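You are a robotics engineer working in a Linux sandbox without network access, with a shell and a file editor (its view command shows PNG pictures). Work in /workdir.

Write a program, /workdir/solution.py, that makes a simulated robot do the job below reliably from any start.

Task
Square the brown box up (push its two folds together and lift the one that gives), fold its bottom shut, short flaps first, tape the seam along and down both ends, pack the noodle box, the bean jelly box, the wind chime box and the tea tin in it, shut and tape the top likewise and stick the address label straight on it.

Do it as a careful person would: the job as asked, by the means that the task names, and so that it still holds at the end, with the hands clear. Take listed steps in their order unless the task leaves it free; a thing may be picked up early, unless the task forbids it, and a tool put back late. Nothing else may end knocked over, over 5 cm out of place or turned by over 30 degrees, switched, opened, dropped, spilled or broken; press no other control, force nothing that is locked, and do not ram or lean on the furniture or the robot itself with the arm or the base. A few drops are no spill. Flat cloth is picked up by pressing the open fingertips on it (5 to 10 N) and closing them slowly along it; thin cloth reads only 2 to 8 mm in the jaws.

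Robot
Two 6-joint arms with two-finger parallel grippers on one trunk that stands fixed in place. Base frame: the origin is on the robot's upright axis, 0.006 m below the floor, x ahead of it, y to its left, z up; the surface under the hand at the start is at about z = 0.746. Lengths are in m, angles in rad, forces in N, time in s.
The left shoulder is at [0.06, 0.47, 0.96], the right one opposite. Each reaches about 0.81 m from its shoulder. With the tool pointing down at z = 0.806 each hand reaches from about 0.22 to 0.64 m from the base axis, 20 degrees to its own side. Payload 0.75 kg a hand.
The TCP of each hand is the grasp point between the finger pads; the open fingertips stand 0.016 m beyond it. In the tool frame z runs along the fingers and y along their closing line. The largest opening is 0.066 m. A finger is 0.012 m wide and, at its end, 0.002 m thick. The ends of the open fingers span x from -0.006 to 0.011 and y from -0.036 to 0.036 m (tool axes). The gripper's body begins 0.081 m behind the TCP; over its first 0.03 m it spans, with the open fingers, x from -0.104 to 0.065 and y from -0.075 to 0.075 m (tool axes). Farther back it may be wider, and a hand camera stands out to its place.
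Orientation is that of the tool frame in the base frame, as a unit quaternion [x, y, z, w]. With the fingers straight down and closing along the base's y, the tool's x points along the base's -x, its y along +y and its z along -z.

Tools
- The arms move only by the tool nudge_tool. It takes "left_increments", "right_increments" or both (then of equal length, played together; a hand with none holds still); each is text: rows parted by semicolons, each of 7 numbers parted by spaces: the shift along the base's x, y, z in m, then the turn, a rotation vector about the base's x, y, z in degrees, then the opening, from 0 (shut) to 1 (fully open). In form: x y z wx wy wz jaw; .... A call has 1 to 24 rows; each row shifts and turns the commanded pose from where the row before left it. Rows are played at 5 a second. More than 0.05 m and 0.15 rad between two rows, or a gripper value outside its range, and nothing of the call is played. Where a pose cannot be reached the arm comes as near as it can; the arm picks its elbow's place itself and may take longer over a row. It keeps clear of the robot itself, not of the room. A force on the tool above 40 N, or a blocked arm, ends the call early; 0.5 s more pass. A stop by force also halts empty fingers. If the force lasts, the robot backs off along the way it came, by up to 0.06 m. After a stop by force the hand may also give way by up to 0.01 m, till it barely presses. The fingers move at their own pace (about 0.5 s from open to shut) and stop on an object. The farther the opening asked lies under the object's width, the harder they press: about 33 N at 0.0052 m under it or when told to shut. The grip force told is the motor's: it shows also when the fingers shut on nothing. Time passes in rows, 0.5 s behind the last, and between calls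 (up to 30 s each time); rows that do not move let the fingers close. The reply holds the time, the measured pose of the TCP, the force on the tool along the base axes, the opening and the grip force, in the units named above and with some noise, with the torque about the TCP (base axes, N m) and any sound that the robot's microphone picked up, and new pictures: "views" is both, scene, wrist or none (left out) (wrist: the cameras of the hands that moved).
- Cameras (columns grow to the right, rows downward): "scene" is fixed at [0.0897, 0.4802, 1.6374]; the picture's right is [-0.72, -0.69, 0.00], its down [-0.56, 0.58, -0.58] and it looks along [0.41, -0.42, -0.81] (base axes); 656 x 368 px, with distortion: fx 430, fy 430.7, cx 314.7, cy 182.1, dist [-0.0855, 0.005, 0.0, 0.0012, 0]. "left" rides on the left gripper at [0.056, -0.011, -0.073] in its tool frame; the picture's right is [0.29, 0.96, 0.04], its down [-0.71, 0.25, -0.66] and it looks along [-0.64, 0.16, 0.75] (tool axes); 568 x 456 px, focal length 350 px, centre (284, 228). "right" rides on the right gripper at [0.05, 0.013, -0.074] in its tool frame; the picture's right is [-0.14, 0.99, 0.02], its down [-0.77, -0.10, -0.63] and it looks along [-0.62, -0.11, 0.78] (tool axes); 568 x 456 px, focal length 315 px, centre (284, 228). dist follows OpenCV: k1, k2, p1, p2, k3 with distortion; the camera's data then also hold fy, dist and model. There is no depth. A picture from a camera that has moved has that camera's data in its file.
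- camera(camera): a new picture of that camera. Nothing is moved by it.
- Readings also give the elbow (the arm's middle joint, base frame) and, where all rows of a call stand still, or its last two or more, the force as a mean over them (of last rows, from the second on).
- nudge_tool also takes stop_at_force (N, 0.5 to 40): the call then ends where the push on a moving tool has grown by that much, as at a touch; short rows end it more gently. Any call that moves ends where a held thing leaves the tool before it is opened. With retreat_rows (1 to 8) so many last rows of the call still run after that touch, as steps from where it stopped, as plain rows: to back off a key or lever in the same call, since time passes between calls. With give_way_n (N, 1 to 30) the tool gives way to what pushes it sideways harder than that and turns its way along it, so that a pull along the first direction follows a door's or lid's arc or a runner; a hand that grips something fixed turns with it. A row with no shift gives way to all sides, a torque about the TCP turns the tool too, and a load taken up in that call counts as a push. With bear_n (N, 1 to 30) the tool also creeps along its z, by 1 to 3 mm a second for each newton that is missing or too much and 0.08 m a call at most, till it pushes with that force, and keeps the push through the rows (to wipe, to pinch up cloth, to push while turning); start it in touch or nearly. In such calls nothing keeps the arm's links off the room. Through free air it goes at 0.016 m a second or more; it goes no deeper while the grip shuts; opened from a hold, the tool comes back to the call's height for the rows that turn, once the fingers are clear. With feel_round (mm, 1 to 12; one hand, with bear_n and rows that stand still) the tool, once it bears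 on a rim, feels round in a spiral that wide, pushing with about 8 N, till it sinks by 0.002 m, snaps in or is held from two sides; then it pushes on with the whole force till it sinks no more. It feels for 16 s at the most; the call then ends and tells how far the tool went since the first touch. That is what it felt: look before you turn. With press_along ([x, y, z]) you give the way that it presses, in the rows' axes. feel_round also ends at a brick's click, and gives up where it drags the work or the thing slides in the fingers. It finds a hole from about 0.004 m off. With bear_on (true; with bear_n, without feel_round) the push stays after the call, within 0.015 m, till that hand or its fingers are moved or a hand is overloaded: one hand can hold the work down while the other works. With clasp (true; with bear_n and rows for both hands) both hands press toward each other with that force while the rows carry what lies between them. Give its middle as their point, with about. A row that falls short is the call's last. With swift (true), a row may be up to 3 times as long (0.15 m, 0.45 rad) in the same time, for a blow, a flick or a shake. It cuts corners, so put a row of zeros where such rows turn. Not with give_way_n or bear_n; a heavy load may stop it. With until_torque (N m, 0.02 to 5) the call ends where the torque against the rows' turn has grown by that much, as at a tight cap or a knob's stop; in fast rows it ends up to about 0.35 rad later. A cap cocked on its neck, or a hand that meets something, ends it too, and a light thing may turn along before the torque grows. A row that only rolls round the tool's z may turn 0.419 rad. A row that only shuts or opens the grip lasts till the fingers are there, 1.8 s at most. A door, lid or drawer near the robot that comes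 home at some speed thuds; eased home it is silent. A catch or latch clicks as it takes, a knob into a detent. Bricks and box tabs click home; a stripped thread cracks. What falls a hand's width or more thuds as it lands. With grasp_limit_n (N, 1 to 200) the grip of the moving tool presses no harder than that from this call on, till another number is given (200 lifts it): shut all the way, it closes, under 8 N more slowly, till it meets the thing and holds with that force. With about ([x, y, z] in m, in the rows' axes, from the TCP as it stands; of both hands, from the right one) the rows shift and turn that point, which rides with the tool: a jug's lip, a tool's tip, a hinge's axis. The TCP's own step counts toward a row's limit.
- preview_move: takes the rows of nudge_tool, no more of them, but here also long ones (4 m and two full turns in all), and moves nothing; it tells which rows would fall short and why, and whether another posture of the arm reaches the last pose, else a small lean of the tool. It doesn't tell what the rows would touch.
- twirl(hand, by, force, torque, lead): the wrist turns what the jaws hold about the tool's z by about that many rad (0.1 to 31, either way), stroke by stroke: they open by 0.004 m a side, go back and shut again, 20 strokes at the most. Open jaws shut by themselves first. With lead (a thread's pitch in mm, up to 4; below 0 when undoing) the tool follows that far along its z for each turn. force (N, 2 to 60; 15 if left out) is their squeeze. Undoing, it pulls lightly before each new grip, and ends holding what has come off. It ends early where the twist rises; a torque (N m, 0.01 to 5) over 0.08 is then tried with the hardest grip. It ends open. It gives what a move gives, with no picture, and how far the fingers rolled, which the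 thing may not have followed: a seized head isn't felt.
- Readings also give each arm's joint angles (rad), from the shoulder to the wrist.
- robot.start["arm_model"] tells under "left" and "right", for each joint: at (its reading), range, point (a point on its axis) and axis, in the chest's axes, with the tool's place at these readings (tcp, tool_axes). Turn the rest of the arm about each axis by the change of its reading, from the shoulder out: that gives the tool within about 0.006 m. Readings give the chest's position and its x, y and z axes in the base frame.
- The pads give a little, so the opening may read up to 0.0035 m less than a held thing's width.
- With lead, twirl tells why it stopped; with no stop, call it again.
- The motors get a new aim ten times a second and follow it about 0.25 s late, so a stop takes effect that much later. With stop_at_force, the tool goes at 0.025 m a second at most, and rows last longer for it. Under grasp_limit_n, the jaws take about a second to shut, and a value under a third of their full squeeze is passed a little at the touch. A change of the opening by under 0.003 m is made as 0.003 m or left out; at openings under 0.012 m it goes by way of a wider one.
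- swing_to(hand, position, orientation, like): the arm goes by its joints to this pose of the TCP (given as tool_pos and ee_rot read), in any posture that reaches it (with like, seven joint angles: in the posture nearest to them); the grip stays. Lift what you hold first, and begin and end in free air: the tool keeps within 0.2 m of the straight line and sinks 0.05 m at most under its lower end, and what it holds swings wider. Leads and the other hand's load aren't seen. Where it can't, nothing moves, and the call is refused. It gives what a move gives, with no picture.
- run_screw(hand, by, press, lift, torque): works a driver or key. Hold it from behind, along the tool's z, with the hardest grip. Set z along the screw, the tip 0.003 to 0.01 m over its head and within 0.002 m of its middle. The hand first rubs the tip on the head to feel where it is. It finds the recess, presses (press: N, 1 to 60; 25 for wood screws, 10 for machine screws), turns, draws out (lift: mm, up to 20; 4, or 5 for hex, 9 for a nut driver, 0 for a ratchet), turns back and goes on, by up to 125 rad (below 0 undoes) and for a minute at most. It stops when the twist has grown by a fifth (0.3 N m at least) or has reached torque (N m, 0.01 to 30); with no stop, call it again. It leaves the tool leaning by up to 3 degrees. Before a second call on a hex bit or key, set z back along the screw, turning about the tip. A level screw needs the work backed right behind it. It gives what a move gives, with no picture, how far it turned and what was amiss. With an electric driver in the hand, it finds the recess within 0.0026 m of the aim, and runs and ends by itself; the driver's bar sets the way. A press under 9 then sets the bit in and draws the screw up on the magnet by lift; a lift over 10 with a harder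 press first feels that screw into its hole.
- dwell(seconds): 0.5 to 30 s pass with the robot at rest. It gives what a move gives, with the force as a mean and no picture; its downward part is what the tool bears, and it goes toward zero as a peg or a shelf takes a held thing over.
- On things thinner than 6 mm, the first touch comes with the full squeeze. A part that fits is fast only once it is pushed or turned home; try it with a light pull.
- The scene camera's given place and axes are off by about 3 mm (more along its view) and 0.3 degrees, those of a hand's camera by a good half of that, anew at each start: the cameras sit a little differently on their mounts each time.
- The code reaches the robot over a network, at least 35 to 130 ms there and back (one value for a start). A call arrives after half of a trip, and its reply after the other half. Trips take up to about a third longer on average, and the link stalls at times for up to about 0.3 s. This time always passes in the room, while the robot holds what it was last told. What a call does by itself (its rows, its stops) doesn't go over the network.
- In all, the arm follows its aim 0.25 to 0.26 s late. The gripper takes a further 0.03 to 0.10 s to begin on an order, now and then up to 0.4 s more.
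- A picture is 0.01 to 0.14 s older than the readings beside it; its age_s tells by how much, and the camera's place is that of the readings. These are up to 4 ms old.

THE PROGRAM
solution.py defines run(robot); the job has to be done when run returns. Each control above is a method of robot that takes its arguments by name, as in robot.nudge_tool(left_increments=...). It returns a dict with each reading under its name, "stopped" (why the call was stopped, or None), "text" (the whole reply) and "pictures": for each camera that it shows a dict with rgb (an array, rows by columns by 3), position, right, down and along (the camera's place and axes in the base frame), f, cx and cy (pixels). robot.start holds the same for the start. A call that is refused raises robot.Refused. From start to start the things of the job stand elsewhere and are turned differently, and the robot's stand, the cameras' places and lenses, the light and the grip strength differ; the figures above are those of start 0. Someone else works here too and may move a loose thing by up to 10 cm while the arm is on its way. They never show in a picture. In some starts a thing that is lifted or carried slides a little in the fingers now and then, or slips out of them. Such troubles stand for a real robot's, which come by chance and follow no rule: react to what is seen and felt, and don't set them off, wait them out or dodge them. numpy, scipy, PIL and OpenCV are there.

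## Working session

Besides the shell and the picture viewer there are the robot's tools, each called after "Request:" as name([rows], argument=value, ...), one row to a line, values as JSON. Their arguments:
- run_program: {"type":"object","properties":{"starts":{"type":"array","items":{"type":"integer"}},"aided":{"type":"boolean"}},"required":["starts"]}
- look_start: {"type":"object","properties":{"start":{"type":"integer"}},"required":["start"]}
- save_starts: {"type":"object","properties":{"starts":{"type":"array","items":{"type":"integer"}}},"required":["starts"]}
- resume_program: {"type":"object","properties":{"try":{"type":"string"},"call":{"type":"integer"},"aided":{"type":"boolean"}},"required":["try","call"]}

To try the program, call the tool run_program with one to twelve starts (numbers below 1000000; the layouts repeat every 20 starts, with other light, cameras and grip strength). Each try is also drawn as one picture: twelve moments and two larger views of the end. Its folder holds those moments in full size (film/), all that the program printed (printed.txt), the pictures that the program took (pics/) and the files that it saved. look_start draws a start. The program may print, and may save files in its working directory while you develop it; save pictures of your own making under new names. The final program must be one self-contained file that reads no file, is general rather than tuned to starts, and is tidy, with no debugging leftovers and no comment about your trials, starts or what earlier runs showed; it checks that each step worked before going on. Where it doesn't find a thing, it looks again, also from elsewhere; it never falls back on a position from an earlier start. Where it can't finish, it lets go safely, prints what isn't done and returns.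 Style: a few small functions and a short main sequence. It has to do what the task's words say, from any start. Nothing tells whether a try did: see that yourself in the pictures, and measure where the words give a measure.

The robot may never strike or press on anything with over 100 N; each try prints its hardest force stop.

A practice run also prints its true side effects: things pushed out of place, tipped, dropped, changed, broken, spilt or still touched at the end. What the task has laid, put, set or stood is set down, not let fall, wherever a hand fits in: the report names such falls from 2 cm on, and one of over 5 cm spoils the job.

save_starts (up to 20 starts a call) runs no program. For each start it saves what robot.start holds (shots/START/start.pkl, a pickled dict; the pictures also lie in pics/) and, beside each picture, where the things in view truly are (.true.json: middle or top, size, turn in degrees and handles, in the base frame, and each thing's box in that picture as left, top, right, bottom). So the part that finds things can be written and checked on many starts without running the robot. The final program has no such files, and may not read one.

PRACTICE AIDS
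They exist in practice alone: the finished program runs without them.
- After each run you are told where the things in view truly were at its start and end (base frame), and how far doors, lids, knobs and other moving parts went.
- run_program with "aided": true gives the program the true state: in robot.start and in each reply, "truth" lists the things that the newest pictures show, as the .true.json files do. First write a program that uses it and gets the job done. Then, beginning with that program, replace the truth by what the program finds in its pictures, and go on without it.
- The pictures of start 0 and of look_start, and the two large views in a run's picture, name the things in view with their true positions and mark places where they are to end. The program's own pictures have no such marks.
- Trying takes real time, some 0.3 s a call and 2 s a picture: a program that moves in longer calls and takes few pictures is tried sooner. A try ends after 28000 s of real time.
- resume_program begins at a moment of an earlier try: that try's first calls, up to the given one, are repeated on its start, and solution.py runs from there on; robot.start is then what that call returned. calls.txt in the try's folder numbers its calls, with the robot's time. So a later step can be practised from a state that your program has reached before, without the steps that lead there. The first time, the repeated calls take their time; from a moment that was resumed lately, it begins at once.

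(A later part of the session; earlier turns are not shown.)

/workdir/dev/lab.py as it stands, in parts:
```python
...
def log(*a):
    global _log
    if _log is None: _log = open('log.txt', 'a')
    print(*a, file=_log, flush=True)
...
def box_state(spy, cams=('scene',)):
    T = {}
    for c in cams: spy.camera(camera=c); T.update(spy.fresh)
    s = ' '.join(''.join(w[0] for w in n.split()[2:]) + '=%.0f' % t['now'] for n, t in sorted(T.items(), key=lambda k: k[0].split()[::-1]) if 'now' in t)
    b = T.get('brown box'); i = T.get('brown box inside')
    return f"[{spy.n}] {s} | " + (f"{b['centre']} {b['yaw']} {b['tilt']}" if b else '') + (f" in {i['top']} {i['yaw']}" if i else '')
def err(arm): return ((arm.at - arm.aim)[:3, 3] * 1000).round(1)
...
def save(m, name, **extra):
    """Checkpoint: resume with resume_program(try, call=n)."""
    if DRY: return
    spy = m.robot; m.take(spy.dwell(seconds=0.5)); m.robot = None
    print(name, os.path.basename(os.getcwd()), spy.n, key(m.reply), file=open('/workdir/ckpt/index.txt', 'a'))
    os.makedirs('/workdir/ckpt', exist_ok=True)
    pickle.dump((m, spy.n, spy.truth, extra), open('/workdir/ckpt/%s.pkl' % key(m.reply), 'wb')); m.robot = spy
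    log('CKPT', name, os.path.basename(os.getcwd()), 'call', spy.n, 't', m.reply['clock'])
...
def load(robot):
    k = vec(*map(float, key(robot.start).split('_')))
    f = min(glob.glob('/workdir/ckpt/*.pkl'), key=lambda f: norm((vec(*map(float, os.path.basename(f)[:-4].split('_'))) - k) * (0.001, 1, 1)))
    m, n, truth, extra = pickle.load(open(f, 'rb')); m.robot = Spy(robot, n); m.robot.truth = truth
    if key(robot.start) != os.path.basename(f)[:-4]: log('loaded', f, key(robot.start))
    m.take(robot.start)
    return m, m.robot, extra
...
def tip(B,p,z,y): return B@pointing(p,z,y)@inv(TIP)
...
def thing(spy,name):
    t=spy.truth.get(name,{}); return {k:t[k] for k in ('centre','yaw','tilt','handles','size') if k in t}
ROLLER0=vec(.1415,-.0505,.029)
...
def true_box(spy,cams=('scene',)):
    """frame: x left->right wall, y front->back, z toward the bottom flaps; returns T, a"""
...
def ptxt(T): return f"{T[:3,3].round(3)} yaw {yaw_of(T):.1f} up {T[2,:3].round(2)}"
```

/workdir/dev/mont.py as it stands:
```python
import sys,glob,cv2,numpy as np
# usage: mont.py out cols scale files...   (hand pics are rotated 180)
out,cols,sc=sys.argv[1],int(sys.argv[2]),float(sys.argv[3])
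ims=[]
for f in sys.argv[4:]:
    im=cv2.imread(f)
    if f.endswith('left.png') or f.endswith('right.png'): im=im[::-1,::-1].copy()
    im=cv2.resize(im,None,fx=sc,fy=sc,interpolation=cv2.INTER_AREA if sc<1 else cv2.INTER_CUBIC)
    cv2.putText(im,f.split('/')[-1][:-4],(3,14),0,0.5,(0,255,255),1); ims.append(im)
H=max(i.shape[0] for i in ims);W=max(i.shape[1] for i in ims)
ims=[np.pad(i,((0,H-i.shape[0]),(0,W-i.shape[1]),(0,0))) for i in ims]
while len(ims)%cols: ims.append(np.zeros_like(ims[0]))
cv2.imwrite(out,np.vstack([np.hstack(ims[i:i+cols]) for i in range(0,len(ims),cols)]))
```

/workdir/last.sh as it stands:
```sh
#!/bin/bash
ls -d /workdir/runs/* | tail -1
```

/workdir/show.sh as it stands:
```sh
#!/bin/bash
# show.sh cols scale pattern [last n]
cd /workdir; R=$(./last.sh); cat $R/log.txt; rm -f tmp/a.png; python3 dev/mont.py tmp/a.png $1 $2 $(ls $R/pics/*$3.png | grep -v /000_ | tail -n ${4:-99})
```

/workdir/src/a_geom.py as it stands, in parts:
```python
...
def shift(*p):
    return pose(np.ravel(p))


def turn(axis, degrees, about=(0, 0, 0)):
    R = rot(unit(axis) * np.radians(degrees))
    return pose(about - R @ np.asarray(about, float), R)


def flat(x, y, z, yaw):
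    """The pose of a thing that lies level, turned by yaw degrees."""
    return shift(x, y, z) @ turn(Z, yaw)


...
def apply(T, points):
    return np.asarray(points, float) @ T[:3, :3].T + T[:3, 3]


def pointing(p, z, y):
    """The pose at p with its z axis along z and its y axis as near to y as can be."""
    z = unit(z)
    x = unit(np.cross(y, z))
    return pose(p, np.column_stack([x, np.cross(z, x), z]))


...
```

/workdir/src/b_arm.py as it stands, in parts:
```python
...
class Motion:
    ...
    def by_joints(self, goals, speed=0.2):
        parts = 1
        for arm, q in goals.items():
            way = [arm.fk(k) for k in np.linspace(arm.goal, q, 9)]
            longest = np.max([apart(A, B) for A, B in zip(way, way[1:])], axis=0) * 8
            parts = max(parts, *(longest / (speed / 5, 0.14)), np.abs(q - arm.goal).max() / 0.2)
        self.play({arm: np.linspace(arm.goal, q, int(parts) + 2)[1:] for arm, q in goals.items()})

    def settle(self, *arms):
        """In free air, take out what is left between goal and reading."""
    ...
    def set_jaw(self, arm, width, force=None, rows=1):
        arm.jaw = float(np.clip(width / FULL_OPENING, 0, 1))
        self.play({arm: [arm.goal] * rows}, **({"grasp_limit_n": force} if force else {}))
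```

```bash
cd /workdir && for f in dev/exp_*.py solution.py; do echo "#### $f"; cat $f; done; cat runs/031_start7/log.txt | tail -20; cat runs/029_start7/log.txt | tail -30
```

```text
#### dev/exp_fold.py
import sys; sys.path.insert(0,'/workdir/dev')
from lab import *
@guard
def run(robot):
    m,spy,e=load(robot); L,R=m.arms; S=e['S']
    def both(*steps,speed=.08): m.move({a:[s[a] for s in steps] for a in m.arms},speed)
    def flap(ang,r=.06,t=50,half=.115,h=.0465): return {a:tip(S,(a.sign*(half-r*sin(ang)+.006*cos(ang)),0,h+r*cos(ang)+.006*sin(ang)),(-a.sign*sin(t),0,-cos(t)),-a.sign*Y) for a in m.arms}
    f=lambda *xs:[flap(x,np.interp(x,[90,150],[.06,.045]),np.interp(x,[30,130,160],[50,25,18])) for x in xs]
    for x in (140,150,160,175):
        both(*f(100,115,130,x)); m.take(spy.dwell(seconds=8)); log(box_state(spy)[:40],err(L),err(R)); both(*f(130,110,90,65)); log(x,box_state(spy))
    both(*f(30,0)); 
    L.jaw=R.jaw=0
    def clasp(T,gap,half): return {a:tip(T@shift(a.sign*(half+gap),0,.01)@turn(Z,-.6*(yaw_of(T)+90)),(0,0,0),(-a.sign*cos(35),0,-sin(35)),-a.sign*Y) for a in m.arms}
    up=lambda c,h:{a:shift(0,0,h)@T for a,T in c.items()}
    both(up(clasp(S,.03,.119),.1),clasp(S,.03,.119)); both(clasp(S,-.007,.119),speed=.04)
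    both(*[clasp(S@turn(Z,-x),-.007,.119) for x in (0,15,30,45)]); S=S@turn(Z,-45); both(clasp(S,-.007,.119),clasp(S,.03,.119))
    log(box_state(spy))
    both(clasp(S@turn(Z,30),.06,.119),clasp(S@turn(Z,60),.05,.119)); S=S@turn(Z,90); both(clasp(S,.05,.084)); log(box_state(spy))
    both(clasp(S,-.007,.084),speed=.04)
    both(*[clasp(S@turn(Z,-x),-.007,.084) for x in (0,15,30)]); S=flat(.40,0,.8637,-90); both(clasp(S,-.007,.084),clasp(S,-.007,.084),clasp(S,.03,.084))
    log(box_state(spy))
    if not DRY: S,a=true_box(spy); S=S@turn(Z,90); log(ptxt(S),a)
    save(m,'turned',S=S)
    g=lambda *xs:[flap(x,.05,50,.08,.0505) for x in xs]
    L.jaw=R.jaw=1; both(*g(-30))
    for xs in ((0,15,30),(45,60),(75,90),(100,),(110,)):
        both(*g(*xs)); log(xs,box_state(spy),err(L),err(R))
    both(*g(95)); save(m,'long',S=S)
    for t in (1,10,20):
        both(*g(50,75,95)); m.take(spy.dwell(seconds=t)); both(*g(75,50,20)); log(t,box_state(spy))
#### dev/exp_letdown.py
import sys; sys.path.insert(0,'/workdir/dev')
from lab import *
@guard
def run(robot):
    m,spy,e=load(robot); L,R=m.arms; B=e['B']
    CORNER=shift(-0.002,0,0.016)
    def hand(arm,a,tilt,t,foot):
        # foot: u of the corner on the table; tilt: of the front wall
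        p=vec(foot,0,.005)+(vec(-cos(tilt),0,sin(tilt))*.23 if arm is L else vec(cos(a-tilt),0,sin(a-tilt))*.16)
        return B@pointing(p,(-arm.sign*sin(t),0,-cos(t)),-arm.sign*Y)@inv(CORNER)
    def sym(a):
        D=np.sqrt(0.23**2+0.16**2+2*0.23*0.16*cos(a)); tilt=np.degrees(np.arcsin(.16*sin(a)/D)); return tilt,.23*cos(tilt)-D/2
    m.take(spy.dwell(seconds=20))
    for a in (130,120,110,100,90,85,80,75,70,60):
        tilt,foot=sym(max(a,90)); k=np.interp(a,[85,125],[0,1])
        m.move({L:[hand(L,a,tilt*k,45+40*k,foot)],R:[hand(R,a,tilt*k,85,foot)]},.05); log(a,box_state(spy))
    m.move({L:[shift(0,.03,.05)@L.aim],R:[shift(0,-.03,.02)@R.aim]})
    for k in range(2): m.take(spy.dwell(seconds=10)); log(box_state(spy))
    if not DRY: T,a=true_box(spy); log(ptxt(T),a)
    save(m,'tube',B=B)
#### dev/exp_square.py
import sys; sys.path.insert(0,'/workdir/dev')
from lab import *
@guard
def run(robot):
    spy=Spy(robot); m=Motion(spy,robot.start); L,R=m.arms
    L.offset=vec(-0.2,-0.1,0.1,0,0.6,-1.1)*0.03; R.offset=vec(0.1,0.1,-0.1,0,-0.3,1.2)*0.03
    for a in m.arms: a.camera=camera_mount(a.name,robot.start); m.swing(a,vec(0.3,-0.3,1.9,0,1.4,0.3))
    B=flat(0.408,0.0,0.732,-92.3)@shift(0.08,0,0)
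    CORNER=shift(-0.002,0,0.016)
    def hand(a,half,w,t,roll=0): return B@shift(0,0,w)@turn(X,roll)@pointing((a.sign*half,0,0),(-a.sign*sin(t),0,-cos(t)),-a.sign*Y)@inv(CORNER)
    def both(*steps,speed=0.06): m.move({a:[hand(a,*s) for s in steps] for a in m.arms},speed)
    m.by_joints({a:a.ik(hand(a,0.205,0.1,25),a.goal) for a in m.arms})
    both((0.205,0.03,25)); m.settle(L,R)
    m.move({L:[hand(L,0.202,0.004,20)],R:[hand(R,0.205,0.008,20)]},0.05); log(err(L),err(R))
    m.move({L:[hand(L,0.185,0.004,20)],R:[hand(R,0.185,0.008,20)]},0.03); log(err(L),err(R),L.force,R.force)
    def st(a,roll=0):
        D=np.sqrt(0.23**2+0.16**2+2*0.23*0.16*cos(a)); h=0.23*0.16*sin(a)/D
        return D/2+np.interp(a,[10,50],[-0.010,-0.001]),h+0.005,np.interp(a,[20,80],[20,85]),roll
    for a0,a1 in ((2,10),(10,30),(30,60),(60,90),(90,120),(120,140)):
        both(*[st(a) for a in np.linspace(a0,a1,5)[1:]]); log(a1,err(L),err(R),L.force,R.force)
        log(box_state(spy,('scene','left','right')[:3 if a1>50 else 1]))
        if a1 in (60,140): save(m,a1,B=B)
    for a in (130,120,110,100,90,80,70):
        both(st(a)); log(a,box_state(spy))
#### dev/exp_stand.py
import sys; sys.path.insert(0,'/workdir/dev')
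from lab import *
@guard
def run(robot):
    m,spy,e=load(robot); L,R=m.arms
    T=flat(.418,-.024,.815,-90.8)@turn(X,90)
    def clasp(T,gap): return {a:tip(T,(a.sign*(.119+gap),.03,0),(-a.sign*cos(15),-sin(15),0),a.sign*Z) for a in m.arms}
    def both(*steps,speed=.08): m.move({a:[s[a] for s in steps] for a in m.arms},speed)
    both(clasp(T,.03)); m.settle(L,R); both(clasp(T,-.007),speed=.04); log(box_state(spy),err(L),err(R))
    U=shift(0,0,.095)@T
    both(clasp(U,-.007)); log(box_state(spy))
    both(*[clasp(U@turn(X,-r),-.007) for r in range(15,91,15)]); log(box_state(spy),L.goal,R.goal)
    S=flat(.38,-.04,.732+.1317,-90)
    both(clasp(shift(0,0,.03)@S,-.007),clasp(S,-.007)); log(box_state(spy))
    both(clasp(S,.03),speed=.04); log(box_state(spy))
    if not DRY: S,a=true_box(spy); log(ptxt(S),a)
    save(m,'stand',S=S)
    def flap(ang,r=.06,t=50): return {a:tip(S,(a.sign*(.115-r*sin(ang)+.006*cos(ang)),0,.0465+r*cos(ang)+.006*sin(ang)),(-a.sign*sin(t),0,-cos(t)),-a.sign*Y) for a in m.arms}
    both(flap(-20))
    for a0,a1 in ((-20,30),(30,60),(60,90),(90,110),(110,130)):
        both(*[flap(x,.06,np.interp(x,[30,130],[50,25])) for x in np.linspace(a0,a1,4)[1:]]); log(a1,box_state(spy),err(L),err(R))
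        if a1==90: save(m,'short90',S=S)
    both(flap(100,.06,30),flap(70,.06,40),flap(40),flap(10),flap(-20)); log(box_state(spy))
#### solution.py
import sys; sys.path.insert(0,'/workdir/dev')
from lab import *
@guard
def run(robot):
    m,spy,e=load(robot); L,R=m.arms; S=e['S']
    def both(*steps,speed=.08): m.move({a:[s[a] for s in steps] for a in m.arms},speed)
    L.jaw=R.jaw=0
    def clasp(T,gap,half): return {a:tip(T@shift(a.sign*(half+gap),0,.01)@turn(Z,-.6*(yaw_of(T)+90)),(0,0,0),(-a.sign*cos(35),0,-sin(35)),-a.sign*Y) for a in m.arms}
    def rep(s):
        if not DRY: T,a=true_box(spy); log(s,ptxt(T),a,'tips',apply(inv(T),[(a.at@TIP)[:3,3] for a in m.arms]).ravel(),err(L),err(R))
    both(clasp(S,.03,.119)); rep('out'); both(clasp(S,-.006,.119),speed=.04); rep('in')
    S=shift(.04,.02,0)@S
    for x in (0,15,30,40,20,0): both(clasp(S@turn(Z,-x),-.006,.119)); rep(x)
    S=shift(0,0,.015)@S
    for x in (0,15,30,40,20,0): both(clasp(S@turn(Z,-x),-.006,.119)); rep(x)
loaded /workdir/ckpt/101.4_1.3962_1.0755.pkl 101.4_1.3965_1.0751
out [ 0.385 -0.042  0.863] yaw -91.5 up [0. 0. 1.] 91.0 tips [-0.149  0.001  0.009  0.149  0.001  0.009] [ 0.7 -0.1 -1.4] [ 1.4  0.4 -1. ]
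in [ 0.385 -0.044  0.863] yaw -91.9 up [-0.  0.  1.] 90.93333333333334 tips [-0.123  0.001  0.007  0.119  0.006  0.005] [ 2.7  7.6 -3.3] [ 4.4 -8.  -4.7]
0 [ 0.385 -0.024  0.863] yaw -91.8 up [-0.  0.  1.] 90.90000000000002 tips [-0.124  0.042  0.007  0.119  0.047  0.006] [ 2.8  6.6 -3.2] [ 6.2 -9.6 -3.5]
15 [ 0.397 -0.012  0.863] yaw -106.1 up [-0.  0.  1.] 90.90000000000002 tips [-0.124  0.033  0.007  0.118  0.035  0.004] [ 6.5 10.  -2.7] [ 5.  -5.7 -6. ]
30 [ 0.4   -0.005  0.863] yaw -102.5 up [0. 0. 1.] 71.0 tips [-0.101  0.065  0.01   0.117 -0.006  0.008] [ 1.6  4.3 -0. ] [ 3.1 -0.6 -1.8]
40 [ 0.404 -0.007  0.863] yaw -103.7 up [0. 0. 1.] 69.6 tips [-0.092  0.077  0.012  0.109 -0.026  0.009] [0.9 1.6 1.8] [ 2.   0.1 -0.5]
20 [ 0.385 -0.001  0.863] yaw -95.3 up [0. 0. 1.] 68.6 tips [-0.092  0.075  0.008  0.126  0.011  0.007] [ 1.7  0.1 -2. ] [-0.3 -1.1 -2.4]
0 [ 0.37  -0.01   0.863] yaw -80.0 up [0. 0. 1.] 68.1 tips [-0.09   0.076  0.008  0.132  0.03   0.009] [ 0.9  0.8 -2.4] [-0.4 -0.6 -1.3]
0 [ 0.369 -0.011  0.863] yaw -79.8 up [0. 0. 1.] 68.1 tips [-0.091  0.076  0.021  0.132  0.031  0.021] [-0.5  0.5 -4. ] [ 0.3 -1.3 -3.5]
15 [ 0.381 -0.013  0.863] yaw -80.2 up [0. 0. 1.] 67.8 tips [-0.087  0.09   0.023  0.118 -0.006  0.024] [-1.8  0.3 -1.6] [ 2.3 -0.8 -0.9]
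30 [ 0.381 -0.006  0.863] yaw -80.8 up [ 0. -0.  1.] 70.8 tips [-0.065  0.113  0.025  0.109 -0.03   0.023] [-1.7  0.5  0.2] [ 2.7 -0.8 -1.4]
40 [0.383 0.002 0.863] yaw -80.3 up [0. 0. 1.] 71.0 tips [-0.041  0.126  0.026  0.102 -0.049  0.023] [0.1 1.4 0.9] [ 1.8 -0.1 -1.6]
20 [0.383 0.003 0.863] yaw -80.3 up [0. 0. 1.] 71.0 tips [-0.067  0.095  0.022  0.128 -0.021  0.022] [-1.2  0.3 -2.5] [ 0.2 -0.1 -2.6]
0 [ 0.365 -0.001  0.863] yaw -74.2 up [0. 0. 1.] 71.0 tips [-0.072  0.086  0.024  0.144  0.018  0.022] [ 0.5  0.1 -1. ] [-0.8 -0.3 -2.7]
loaded /workdir/ckpt/111.3_1.3443_1.2094.pkl 111.3_1.3447_1.2092
[81] bbf=0 fbf=0 lbf=138 rbf=135 btf=-1  [-2.6 -3.4  2.1] [0.9 2.4 4. ]
140 [83] bbf=0 fbf=0 lbf=83 rbf=81 btf=-1 ftf=1 bw=90 lw=90 rw=90 | [0.302, -0.041, 0.863] -92.0 90 in [0.384, -0.043, 0.908] -92.0
[86] bbf=0 fbf=0 lbf=148 rbf=146 btf=-0  [-0.2 -2.9  2.2] [-0.2  2.5  3.3]
150 [88] bbf=0 fbf=0 lbf=90 rbf=88 btf=-0 ftf=1 bw=90 lw=90 rw=90 | [0.303, -0.041, 0.863] -92.0 90 in [0.385, -0.043, 0.908] -92.0
[91] bbf=0 fbf=0 lbf=151 rbf=150 btf=-0  [-3.4 -6.7  5.2] [-2.4  6.8  3.9]
160 [93] bbf=0 fbf=0 lbf=92 rbf=92 btf=-0 ftf=1 bw=90 lw=90 rw=90 | [0.302, -0.04, 0.863] -91.0 90 in [0.384, -0.042, 0.908] -91.0
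[96] bbf=0 fbf=0 lbf=149 rbf=149 btf=-3  [ -7.1 -16.6  10.9] [-2.5 18.1  9.9]
175 [98] bbf=0 fbf=0 lbf=92 rbf=92 btf=-1 ftf=2 bw=91 lw=89 rw=89 | [0.3, -0.04, 0.863] -91.0 90 in [0.382, -0.041, 0.908] -91.0
[104] bbf=0 fbf=0 lbf=92 rbf=92 ftf=1 rtf=0 bw=92 lw=88 rw=88 | [0.349, -0.005, 0.863] -132.0 90 in [0.409, -0.06, 0.908] -132.0
[107] bbf=0 fbf=0 lbf=92 rbf=92 btf=-1 ftf=1 bw=92 lw=88 rw=88 | [0.349, -0.005, 0.863] -132.0 90 in [0.409, -0.06, 0.908] -132.0
[111] bbf=0 fbf=0 lbf=92 rbf=91 btf=-1 rtf=0 bw=92 lw=88 rw=88 | [0.335, 0.076, 0.863] -178.0 90 in [0.338, -0.006, 0.908] -178.0
[ 0.335 -0.006  0.863] yaw -88.0 up [ 0. -0.  1.] 87.59999999999998
CKPT turned 029_start7 call 113 t 186.3
(0, 15, 30) [116] bbf=25 fbf=25 lbf=92 rbf=91 btf=-0 rtf=0 bw=92 lw=88 rw=88 | [0.336, 0.073, 0.863] -178.0 90 in [0.338, -0.009, 0.908] -178.0 [ 3.   5.  -2.1] [ 5.4 -5.1 -0.2]
(45, 60) [118] bbf=54 fbf=57 lbf=92 rbf=91 ftf=-0 rtf=0 bw=92 lw=88 rw=88 | [0.336, 0.073, 0.863] -178.0 90 in [0.338, -0.009, 0.908] -178.0 [ 3.1  6.1 -0.9] [ 5.2 -5.4  1. ]
(75, 90) [120] bbf=83 fbf=90 lbf=92 rbf=91 rtf=0 bw=92 lw=88 rw=88 | [0.336, 0.075, 0.863] -178.0 90 in [0.338, -0.006, 0.908] -178.0 [-1.5 -0.8  3.2] [ 4.9 -0.5  6.3]
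(100,) [122] bbf=90 fbf=90 lbf=92 rbf=91 rtf=0 bw=92 lw=88 rw=88 | [0.336, 0.075, 0.863] -178.0 90 in [0.338, -0.006, 0.908] -178.0 [ 0.1 -3.4 11.9] [3.  2.  8.6]
(110,) [124] bbf=90 fbf=90 lbf=92 rbf=91 rtf=0 bw=92 lw=88 rw=88 | [0.336, 0.075, 0.863] -178.0 90 in [0.338, -0.006, 0.908] -178.0 [ 2.  -6.9 20.5] [ 4.5  5.1 17.5]
CKPT long 029_start7 call 126 t 196.5
1 [130] bbf=50 fbf=52 lbf=92 rbf=91 rtf=0 bw=92 lw=88 rw=88 | [0.337, 0.075, 0.863] -179.0 90 in [0.339, -0.007, 0.908] -179.0
10 [134] bbf=53 fbf=53 lbf=92 rbf=91 rtf=0 bw=92 lw=88 rw=88 | [0.338, 0.074, 0.863] -178.0 90 in [0.34, -0.007, 0.908] -178.0
20 [138] bbf=53 fbf=53 lbf=92 rbf=91 rtf=0 bw=92 lw=88 rw=88 | [0.339, 0.075, 0.863] -178.0 90 in [0.341, -0.007, 0.908] -178.0
```

View /workdir/start0/pics/000_scene.png

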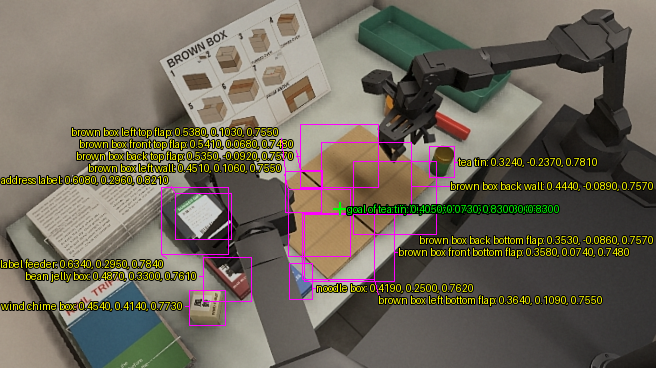

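```bash
cd /workdir && ls tmp runs/014_start7/pics runs/023_start7 runs/023_start7/pics | head -100; cat shots/7/pics/*scene*.true.json | head -c 6000
```

```text
runs/014_start7/pics:
000_left.json
000_left.png
000_right.json
000_right.png
000_scene.json
000_scene.png
008_right.json
008_right.png
014_right.json
014_right.png
020_right.json
020_right.png
025_right.json
025_right.png
031_right.json
031_right.png
036_right.json
036_right.png
040_right.json
040_right.png
048_right.json
048_right.png
055_right.json
055_right.png

runs/023_start7:
calls.txt
film
film.png
log.txt
pics
printed.txt
solution.py

runs/023_start7/pics:
074_left.json
074_left.png
077_left.json
077_left.png
080_left.json
080_left.png
082_left.json
082_left.png
086_left.json
086_left.png
088_left.json
088_left.png
091_left.json
091_left.png
093_left.json
093_left.png
095_left.json
095_left.png

tmp:
a.png
b.png
camerr.py
dry
errfit.py
f3.py
f4.py
f5.py
f6.py
fric.py
fric2.py
g1.py
pnp.py
pnp4.pkl
pnp7.pkl
truth.txt
{"time_s": 0.0, "things": [{"name": "brown box", "centre": [0.408, 0.0, 0.734], "size": [0.23, 0.101, 0.004], "yaw": -92.0, "tilt": 0, "foot_top_z": [0.732, 0.735]}, {"name": "noodle box", "centre": [0.359, 0.19, 0.747], "size": [0.048, 0.162, 0.03], "yaw": -71.0, "tilt": 0, "foot_top_z": [0.732, 0.762], "box": [294, 180, 321, 248]}, {"name": "brown box inside", "top": [0.363, 0.002, 0.815], "size": [0.218, 0.148], "yaw": -92.0}, {"name": "bean jelly box", "centre": [0.491, 0.348, 0.746], "size": [0.042, 0.119, 0.029], "yaw": 104.0, "tilt": 0, "foot_top_z": [0.732, 0.76], "box": [248, 145, 267, 180]}, {"name": "wind chime box", "centre": [0.297, 0.438, 0.758], "size": [0.051, 0.053, 0.051], "yaw": -158.0, "tilt": 0, "foot_top_z": [0.732, 0.783], "box": [188, 204, 217, 234]}, {"name": "tea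 tin", "centre": [0.269, -0.338, 0.766], "size": [0.05, 0.05, 0.068], "yaw": -99.0, "tilt": 0, "foot_top_z": [0.732, 0.8], "box": [507, 271, 541, 298]}, {"name": "address label", "centre": [0.567, 0.223, 0.807], "size": [0.076, 0.114, 0.0], "yaw": -92.0, "tilt": 0, "foot_top_z": [0.806, 0.808], "box": [289, 105, 328, 150]}, {"name": "brown box back wall", "centre": [0.401, -0.16, 0.743], "moves": "turns", "axis": [-1.0, 0.04, 0.0], "pivot": [0.397, -0.275, 0.741], "now": 178.0, "shut_open": [90.0, 0.0], "box": [400, 193, 498, 252]}, {"name": "brown box back top flap", "centre": [0.493, -0.164, 0.743], "handles": [[0.525, -0.165, 0.743]], "moves": "turns", "axis": [0.04, 1.0, 0.0], "pivot": [0.452, -0.162, 0.743], "now": 0.0, "shut_open": [90.0, 0.0], "box": [408, 168, 499, 212]}, {"name": "brown box back bottom flap", "centre": [0.31, -0.156, 0.743], "handles": [[0.276, -0.192, 0.743]], "moves": "turns", "axis": [-0.04, -1.0, 0.0], "pivot": [0.351, -0.158, 0.743], "now": 0.0, "shut_open": [90.0, 0.0], "box": [396, 232, 493, 284]}, {"name": "brown box left wall", "centre": [0.409, 0.035, 0.74], "moves": "turns", "axis": [-1.0, 0.04, 0.0], "pivot": [0.406, -0.045, 0.741], "now": 2.0, "shut_open": [90.0, 0.0], "box": [337, 183, 407, 230]}, {"name": "brown box front top flap", "centre": [0.499, -0.004, 0.734], "handles": [[0.531, -0.005, 0.734]], "moves": "turns", "axis": [-0.04, -1.0, 0.0], "pivot": [0.459, -0.002, 0.734], "now": 0.0, "shut_open": [90.0, 0.0], "box": [353, 155, 413, 194]}, {"name": "brown box front bottom flap", "centre": [0.317, 0.003, 0.734], "handles": [[0.286, 0.042, 0.734]], "moves": "turns", "axis": [0.04, 1.0, 0.0], "pivot": [0.357, 0.002, 0.734], "now": 0.0, "shut_open": [90.0, 0.0], "box": [331, 233, 422, 271]}, {"name": "brown box left top flap",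 "centre": [0.497, 0.031, 0.74], "handles": [[0.529, 0.03, 0.74]], "moves": "turns", "axis": [0.04, 1.0, -0.03], "pivot": [0.456, 0.033, 0.74], "now": 0.0, "shut_open": [90.0, 0.0], "box": [346, 155, 410, 195]}, {"name": "brown box left bottom flap", "centre": [0.322, 0.038, 0.74], "handles": [[0.289, 0.014, 0.741]], "moves": "turns", "axis": [-0.04, -1.0, 0.03], "pivot": [0.363, 0.037, 0.74], "now": 0.0, "shut_open": [90.0, 0.0], "box": [331, 218, 399, 262]}, {"name": "red tape gun", "centre": [0.432, -0.417, 0.761], "size": [0.307, 0.125, 0.058], "yaw": -4.0, "tilt": 0, "foot_top_z": [0.732, 0.79], "handles": [[0.338, -0.427, 0.761]], "box": [529, 170, 590, 290]}]}
```

```bash
cd /workdir && python3 dev/mont.py tmp/a.png 3 0.8 runs/014_start7/pics/0{08,14,20,25,31,36}_right.png; cat runs/023_start7/solution.py; cat runs/023_start7/log.txt
```

```text
import sys; sys.path.insert(0,'/workdir/dev')
from lab import *
@guard
def run(robot):
    m,spy,e=load(robot); L,R=m.arms; G=e['G']
    m.by_joints({L:L.ik(cam_at(L,(0.42,-0.1,0.80),(0.1,-1,-0.3),0.28,X),L.goal)})
    GRIP=e['GRIP']=pointing((-0.037,-0.017,0.021),-Z,Y)@inv(TIP); H=G@GRIP
    m.set_jaw(R,.04); m.go(R,shift(0,0,.06)@H); m.settle(R); m.go(R,H,speed=.05);m.set_jaw(R,0,200,3)
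    m.go(R,shift(0,0,.03)@H,speed=.03)
    ROLLER=ROLLER0
    def gun(x,z,phi): return pointing((x,-0.10,0.7455+0.012+z),-Y,X)@turn(Z,-phi)@shift(-ROLLER)@GRIP
    def rep(s):
        spy.camera(camera='left'); t=thing(spy,'red tape gun')
        if t: log(s,spy.n,m.reply['clock'],'in G:',(apply(GRIP@inv(R.at),[t['centre'],t['handles'][0]]).ravel()*1000).round(),'roller',apply(R.at@inv(GRIP),ROLLER),R.force,thing(spy,'brown box back wall').get('centre'),[n for n in spy.fresh if 'tape' in n])
    m.by_joints({R:R.ik(shift(0,0,.2)@G@turn(X,60)@GRIP,R.goal)},.1)
    m.by_joints({R:R.ik(gun(.5,.15,-20),R.goal)},.15); m.go(R,gun(.5,.02,-20)); rep('above')
    save(m,'gun2',**e)
    m.go(R,gun(.5,-.004,-20),speed=.05); rep('press')
    m.go(R,gun(.45,-.004,-20),speed=.04); rep('5')
    m.go(R,gun(.40,-.004,-20),speed=.04); rep('10')
    save(m,'taped',**e)
    m.go(R,gun(.37,.03,-20),speed=.04); rep('lift')
    m.go(R,gun(.37,.04,20),speed=.04); rep('20')
    m.go(R,gun(.37,.05,50),speed=.04); rep('50')
    m.go(R,gun(.34,.05,55),speed=.04); rep('pull')
    m.go(R,gun(.30,.05,55),speed=.04); rep('pull')
loaded /workdir/ckpt/54.5_1.7845_0.7988.pkl 54.5_1.7845_0.7984
above 60 75.2 in G: [  2.   1.  31. -92. -17.  31.] roller [ 0.496 -0.101  0.772] [1.7 0.4 0.8] [0.401, -0.16, 0.743] ['red tape gun']
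CKPT gun2 023_start7 call 61 t 76.5
press 63 77.7 in G: [  1.   1.  31. -93. -17.  30.] roller [ 0.499 -0.098  0.757] [-12.4  -4.7   6. ] [0.401, -0.16, 0.743] ['red tape gun']
5 65 79.9 in G: [  2.  -1.  30. -92. -19.  30.] roller [ 0.457 -0.099  0.759] [12.   4.  -6.6] [0.401, -0.16, 0.743] ['red tape gun']
10 67 82.1 in G: [  2.   0.  31. -92. -17.  30.] roller [ 0.405 -0.098  0.758] [10.1  3.8 -5.4] [0.401, -0.16, 0.743] ['red tape gun']
CKPT taped 023_start7 call 68 t 83.4
lift 70 85.2 in G: [  3.  -0.  31. -91. -19.  30.] roller [ 0.367 -0.103  0.779] [ 11.6   4.5 -14.7] [0.401, -0.16, 0.743] ['red tape gun']
20 72 89.2 in G: [  3.  -1.  30. -91. -18.  30.] roller [ 0.367 -0.101  0.795] [-12.5  -4.4   1.4] [0.401, -0.16, 0.743] ['red tape gun']
50 74 92.2 in G: [  6.   0.  30. -89. -18.  31.] roller [ 0.37  -0.101  0.803] [-15.5  -4.5   3.5] [0.401, -0.16, 0.743] ['red tape gun']
pull 76 93.8 in G: [  6.  -1.  30. -88. -18.  31.] roller [ 0.338 -0.101  0.798] [ 16.3   5.1 -16.4] [0.401, -0.16, 0.743] ['red tape gun']
pull 78 95.7 in G: [  6.  -1.  30. -88. -18.  31.] roller [ 0.298 -0.1    0.798] [ 13.2   4.9 -15.6] [0.401, -0.16, 0.743] ['red tape gun']
```

View /workdir/tmp/a.png

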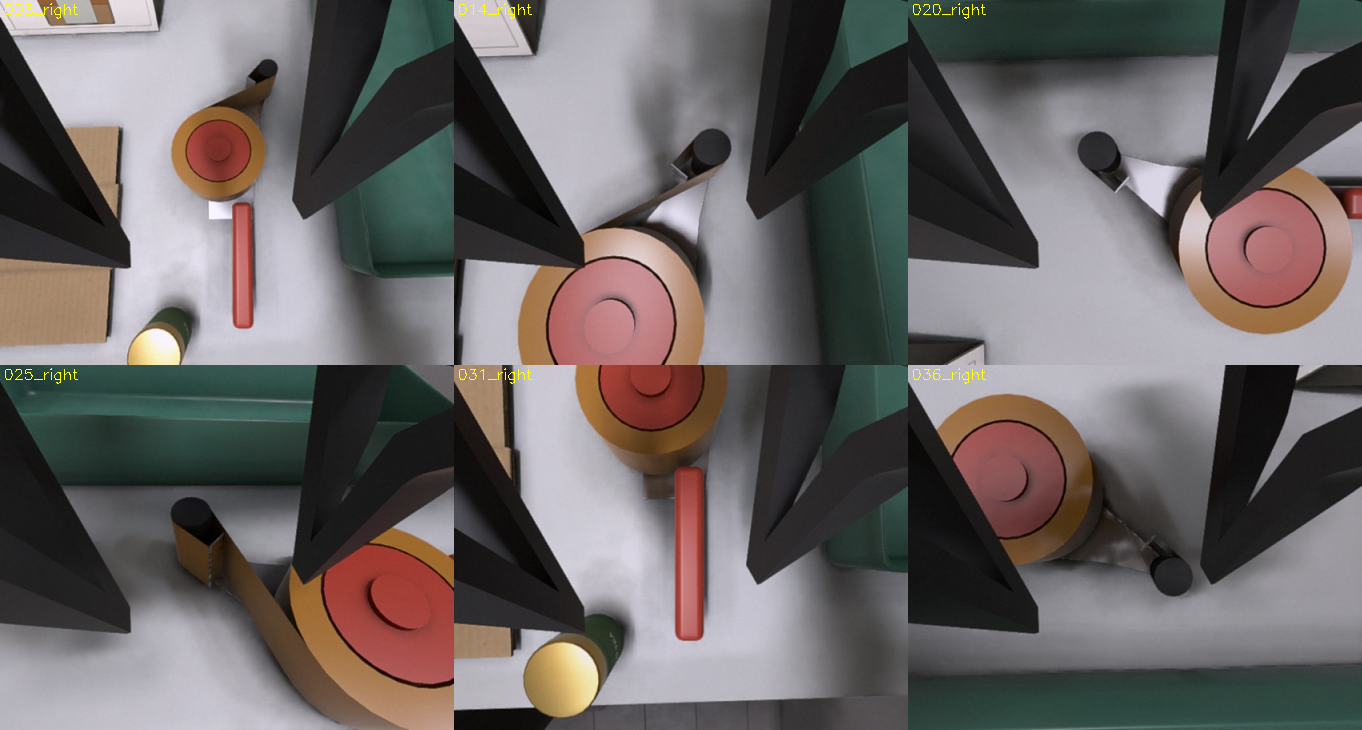

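```bash
cd /workdir
cat > solution.py <<'E'
import sys; sys.path.insert(0,'/workdir/dev')
from lab import *
@guard
def run(robot):
    m,spy,e=load(robot); L,R=m.arms; S=e['S']
    def flap(a,ang,r=.05,t=50,half=.08,h=.0505): return tip(S,(a.sign*(half-r*sin(ang)+.006*cos(ang)),0,h+r*cos(ang)+.006*sin(ang)),(-a.sign*sin(t),0,-cos(t)),-a.sign*Y)
    m.go(L,flap(L,70),flap(L,45),flap(L,25))
    def strad(x,z,roll): return S@shift(x,-.08,.0545+z)@turn(Y,-roll)@tip(np.eye(4),(.034,0,0),(0,sin(35),-cos(35)),-X)
    m.go(L,shift(0,.02,.05)@L.aim,strad(-.06,.07,25)); log(box_state(spy))
    m.go(L,strad(-.04,.04,35),strad(-.034,.01,20),strad(-.034,-.006,0),speed=.06); log(box_state(spy,('scene','left')),err(L),L.force)
    m.go(R,shift(0,-.05,.08)@R.aim); log(box_state(spy))
    G=flat(0.432,-0.417,0.732,-4)
    GRIP=e['GRIP']=pointing((-0.037,-0.017,0.021),-Z,Y)@inv(TIP); H=G@GRIP
    R.jaw=.6; m.by_joints({R:R.ik(shift(0,0,.15)@H,vec(0,0,1,0,1.5,0))}); m.go(R,shift(0,0,.06)@H); m.settle(R); m.go(R,H,speed=.05);m.set_jaw(R,0,200,3)
    m.go(R,shift(0,0,.03)@H,speed=.03)
    if not DRY: S,a=true_box(spy); S=e['S']=S@turn(Z,90); log(ptxt(S),a)
    def gun(y,z,lean): return S@pointing((0,y,.0545+z),X,Y)@turn(Z,lean)@shift(-ROLLER0)@GRIP
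    m.by_joints({R:R.ik(shift(0,0,.2)@G@turn(X,60)@GRIP,R.goal)},.1)
    m.by_joints({R:R.ik(shift(0,-.2,0)@gun(.17,.04,-10),R.goal)},.15); m.go(R,gun(.17,.04,-10),gun(.15,-.05,-10)); m.settle(R)
    log(box_state(spy,('scene','left','right')),thing(spy,'red tape gun'),apply(R.at@inv(GRIP),(0,0,.029)))
    save(m,'tape0',**e)
E
python3 dev/dry.py long
```

```text
  File "/workdir/src/b_arm.py", line 148, in plan
    q = arm.ik(blend(*leg, (k + 1) / parts), paths[arm][-1])
  File "/workdir/src/b_arm.py", line 75, in ik
    raise Trouble(f"the {self.name} hand cannot reach {T[:3, 3].round(3)}")
lab.Trouble: the right hand cannot reach [ 0.568 -0.006  1.125]

 t=28
```

```bash
cd /workdir && sed -i 's/gun(.17,.04,-10)/gun(.15,.03,0)/g' solution.py && python3 dev/dry.py long
```

```text
dry ok t=31
```

Request:
resume_program(try="029_start7", call=126, aided=true)

```text
start 7: the program ran to its end; ended at 232 s after 25 calls; force stops 0; side effects: gift box back bottom is still touched; gift box front bottom is still touched; gift gun is still touched; picture: runs/032_start7/film.png
truly, at the start (base frame, m): brown box middle [0.408, 0.0, 0.734], turned -92.0 degrees; noodle box middle [0.359, 0.19, 0.747], turned -71.0 degrees; brown box inside top [0.363, 0.002, 0.815], turned -92.0 degrees; bean jelly box middle [0.491, 0.348, 0.746], turned 104.0 degrees; wind chime box middle [0.297, 0.438, 0.758], turned -158.0 degrees; tea tin middle [0.269, -0.338, 0.766], turned -99.0 degrees; address label middle [0.567, 0.223, 0.807], turned -92.0 degrees; brown box back wall middle [0.401, -0.16, 0.743], turned to 178.0 degrees (shut 90.0, open 0.0); brown box back top flap middle [0.493, -0.164, 0.743], turned to 0.0 degrees (shut 90.0, open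 0.0); brown box back bottom flap middle [0.31, -0.156, 0.743], turned to 0.0 degrees (shut 90.0, open 0.0); brown box left wall middle [0.409, 0.035, 0.74], turned to 2.0 degrees (shut 90.0, open 0.0); brown box front top flap middle [0.499, -0.004, 0.734], turned to 0.0 degrees (shut 90.0, open 0.0); brown box front bottom flap middle [0.317, 0.003, 0.734], turned to 0.0 degrees (shut 90.0, open 0.0); brown box left top flap middle [0.497, 0.031, 0.74], turned to 0.0 degrees (shut 90.0, open 0.0); brown box left bottom flap middle [0.322, 0.038, 0.74], turned to 0.0 degrees (shut 90.0, open 0.0); red tape gun middle [0.432, -0.417, 0.761], turned -4.0 degrees
truly, at the end (base frame, m): brown box middle [0.336, 0.076, 0.863], turned -178.0 degrees; noodle box middle [0.36, 0.189, 0.747], turned -71.0 degrees; brown box inside top [0.338, -0.006, 0.908], turned -178.0 degrees; bean jelly box middle [0.491, 0.348, 0.746], turned 104.0 degrees; wind chime box middle [0.297, 0.438, 0.758], turned -158.0 degrees; tea tin middle [0.269, -0.338, 0.766], turned -99.0 degrees; address label middle [0.567, 0.223, 0.807], turned -92.0 degrees; brown box right bottom flap middle [0.259, -0.01, 0.909], turned to 91.4 degrees (shut 90.0, open 0.0); red tape gun middle [0.56, 0.0, 0.995], turned 179.0 degrees; brown box right wall middle [0.218, -0.01, 0.863], turned to 87.6 degrees (shut 90.0, open 0.0); brown box back bottom flap middle [0.333, -0.048, 0.915], turned to 89.2 degrees (shut 90.0, open 0.0); brown box front bottom flap middle [0.337, 0.035, 0.914], turned to 90.3 degrees (shut 90.0, open 0.0); brown box back wall middle [0.334, -0.088, 0.863], turned to 92.4 degrees (shut 90.0, open 0.0); brown box right top flap middle [0.218, -0.01, 0.776], turned to 0.0 degrees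 (shut 90.0, open 0.0); brown box left bottom flap middle [0.411, -0.003, 0.909], turned to 91.8 degrees (shut 90.0, open 0.0); brown box left wall middle [0.452, -0.003, 0.863], turned to 87.6 degrees (shut 90.0, open 0.0)
truly, parts that move: brown box back wall turns from 90 (shut) to 0 (open) degrees: 178 at the start, 90.3 to 178 on the way, 92.4 at the end; brown box back top flap turns from 90 (shut) to 0 (open) degrees: 0 at the start, -2.6 to 0.1 on the way, -1.3 at the end; brown box back bottom flap turns from 90 (shut) to 0 (open) degrees: 0 at the start, 0 to 90.3 on the way, 89.2 at the end; brown box left wall turns from 90 (shut) to 0 (open) degrees: 2 at the start, 2 to 89.7 on the way, 87.6 at the end; brown box front top flap turns from 90 (shut) to 0 (open) degrees: 0 at the start, -0.2 to 3.8 on the way, 1.3 at the end; brown box front bottom flap turns from 90 (shut) to 0 (open) degrees: 0 at the start, 0 to 90.3 on the way, 90.3 at the end; brown box left top flap turns from 90 (shut) to 0 (open) degrees: 0 at the start, 0 to 0 on the way, 0 at the end; brown box left bottom flap turns from 90 (shut) to 0 (open) degrees: 0 at the start, 0 to 150.9 on the way, 91.8 at the end
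```

```bash
cd /workdir && ./show.sh 3 0.8 "" 6
```

```text
loaded /workdir/ckpt/196.5_1.3019_1.2239.pkl 196.5_1.3020_1.2234
[129] bbf=90 fbf=51 lbf=92 rbf=91 rtf=0 bw=92 lw=88 rw=88 | [0.336, 0.075, 0.863] -178.0 90 in [0.338, -0.007, 0.908] -178.0
[132] bbf=90 fbf=90 lbf=92 rbf=91 rtf=0 bw=92 lw=88 rw=88 | [0.336, 0.076, 0.863] -178.0 90 in [0.338, -0.006, 0.908] -178.0 [ 0.7 -1.9 11.8] [-3.4 14.8  7.2]
[134] bbf=89 fbf=90 lbf=92 rbf=91 rtf=0 bw=92 lw=88 rw=88 | [0.336, 0.076, 0.863] -178.0 90 in [0.338, -0.006, 0.908] -178.0
[ 0.335 -0.006  0.863] yaw -88.3 up [ 0. -0.  1.] 87.59999999999998
[150] bbf=89 fbf=90 lbf=92 rbf=91 rtf=0 bw=92 lw=88 rw=88 | [0.336, 0.076, 0.863] -178.0 90 in [0.338, -0.006, 0.908] -178.0 {'centre': [0.56, 0.0, 0.995], 'yaw': 179.0, 'tilt': 90, 'handles': [[0.559, 0.0, 1.09]], 'size': [0.307, 0.125, 0.058]} [0.56  0.001 0.997]
CKPT tape0 032_start7 call 151 t 232.0
```

View /workdir/tmp/a.png

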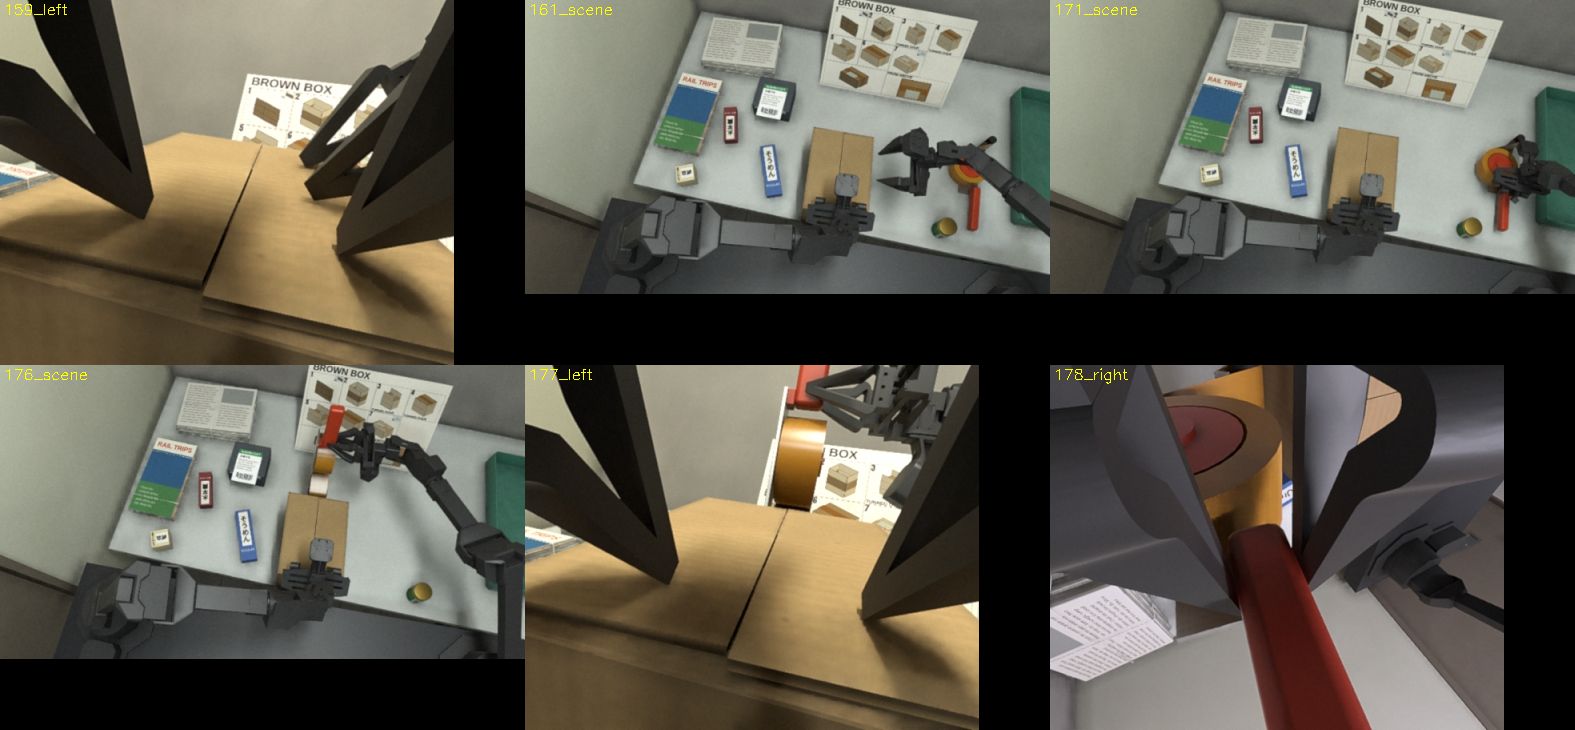

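```bash
cd /workdir && cp solution.py dev/exp_straddle.py && cat > solution.py <<'E'
import sys; sys.path.insert(0,'/workdir/dev')
from lab import *
@guard
def run(robot):
    m,spy,e=load(robot); L,R=m.arms; S=e['S']; GRIP=e['GRIP']
    def gun(y,z,lean): return S@pointing((0,y,.0545+z),X,Y)@turn(Z,lean)@shift(-ROLLER0)@GRIP
    def rep(s):
        st=box_state(spy,('scene','left')); log(s,st,'roller',(apply(inv(S)@R.at@inv(GRIP),ROLLER0)*1000-(0,0,54.5)).round(),R.force,[n for n in spy.truth if 'tape' in n])
    m.go(R,gun(.126,-.05,-10),speed=.03); rep('press')
    m.go(R,gun(.126,-.02,-10),speed=.03); rep('up')
    m.go(R,gun(.126,0,-10),gun(.124,.005,-10),gun(.119,.007,-10),gun(.10,.007,0),speed=.03); rep('corner')
    m.go(R,gun(.05,.007,0),speed=.03); rep('top')
    m.go(R,gun(0,.007,0),speed=.03); rep('mid')
    save(m,'tape1',**e)
E
python3 dev/dry.py tape0
```

```text
dry ok t=11
```

Request:
resume_program(try="032_start7", call=151, aided=true)

```text
start 7: the program ran to its end; ended at 234 s after 1 calls; force stops 1, the hardest at 40 N; side effects: gift box back bottom is still touched; gift box front bottom is still touched; gift gun is still touched; picture: runs/033_start7/film.png
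truly, at the start (base frame, m): brown box middle [0.408, 0.0, 0.734], turned -92.0 degrees; noodle box middle [0.359, 0.19, 0.747], turned -71.0 degrees; brown box inside top [0.363, 0.002, 0.815], turned -92.0 degrees; bean jelly box middle [0.491, 0.348, 0.746], turned 104.0 degrees; wind chime box middle [0.297, 0.438, 0.758], turned -158.0 degrees; tea tin middle [0.269, -0.338, 0.766], turned -99.0 degrees; address label middle [0.567, 0.223, 0.807], turned -92.0 degrees; brown box back wall middle [0.401, -0.16, 0.743], turned to 178.0 degrees (shut 90.0, open 0.0); brown box back top flap middle [0.493, -0.164, 0.743], turned to 0.0 degrees (shut 90.0, open 0.0); brown box back bottom flap middle [0.31, -0.156, 0.743], turned to 0.0 degrees (shut 90.0, open 0.0); brown box left wall middle [0.409, 0.035, 0.74], turned to 2.0 degrees (shut 90.0, open 0.0); brown box front top flap middle [0.499, -0.004, 0.734], turned to 0.0 degrees (shut 90.0, open 0.0); brown box front bottom flap middle [0.317, 0.003, 0.734], turned to 0.0 degrees (shut 90.0, open 0.0); brown box left top flap middle [0.497, 0.031, 0.74], turned to 0.0 degrees (shut 90.0, open 0.0); brown box left bottom flap middle [0.322, 0.038, 0.74], turned to 0.0 degrees (shut 90.0, open 0.0); red tape gun middle [0.432, -0.417, 0.761], turned -4.0 degrees
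truly, at the end (base frame, m): brown box middle [0.336, 0.075, 0.863], turned -178.0 degrees; noodle box middle [0.36, 0.189, 0.747], turned -71.0 degrees; brown box inside top [0.338, -0.006, 0.908], turned -178.0 degrees; bean jelly box middle [0.491, 0.348, 0.746], turned 104.0 degrees; wind chime box middle [0.297, 0.438, 0.758], turned -158.0 degrees; tea tin middle [0.269, -0.338, 0.766], turned -99.0 degrees; address label middle [0.567, 0.223, 0.807], turned -92.0 degrees; red tape gun middle [0.545, 0.0, 0.96], turned -172.0 degrees; brown box right wall middle [0.218, -0.01, 0.863], turned to 87.6 degrees (shut 90.0, open 0.0); brown box back bottom flap middle [0.333, -0.048, 0.915], turned to 89.0 degrees (shut 90.0, open 0.0); brown box front bottom flap middle [0.337, 0.035, 0.914], turned to 90.3 degrees (shut 90.0, open 0.0); brown box left bottom flap middle [0.411, -0.003, 0.909], turned to 91.8 degrees (shut 90.0, open 0.0); brown box left wall middle [0.452, -0.003, 0.863], turned to 87.6 degrees (shut 90.0, open 0.0); brown box right top flap middle [0.218, -0.01, 0.776], turned to 0.0 degrees (shut 90.0, open 0.0); box leaflet middle [0.787, -0.126, 0.865], turned -92.0 degrees; label feeder middle [0.593, 0.222, 0.769], turned -92.0 degrees
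truly, parts that move: brown box back wall turns from 90 (shut) to 0 (open) degrees: 178 at the start, 92.4 to 178 on the way, 92.4 at the end; brown box back top flap turns from 90 (shut) to 0 (open) degrees: 0 at the start, 0 to 0 on the way, 0 at the end; brown box back bottom flap turns from 90 (shut) to 0 (open) degrees: 0 at the start, 0 to 89.8 on the way, 89 at the end; brown box left wall turns from 90 (shut) to 0 (open) degrees: 2 at the start, 2 to 87.6 on the way, 87.6 at the end; brown box front top flap turns from 90 (shut) to 0 (open) degrees: 0 at the start, 0 to 0 on the way, 0 at the end; brown box front bottom flap turns from 90 (shut) to 0 (open) degrees: 0 at the start, 0 to 90.3 on the way, 90.3 at the end; brown box left top flap turns from 90 (shut) to 0 (open) degrees: 0 at the start, 0 to 0 on the way, 0 at the end; brown box left bottom flap turns from 90 (shut) to 0 (open) degrees: 0 at the start, 0 to 91.8 on the way, 91.8 at the end
```

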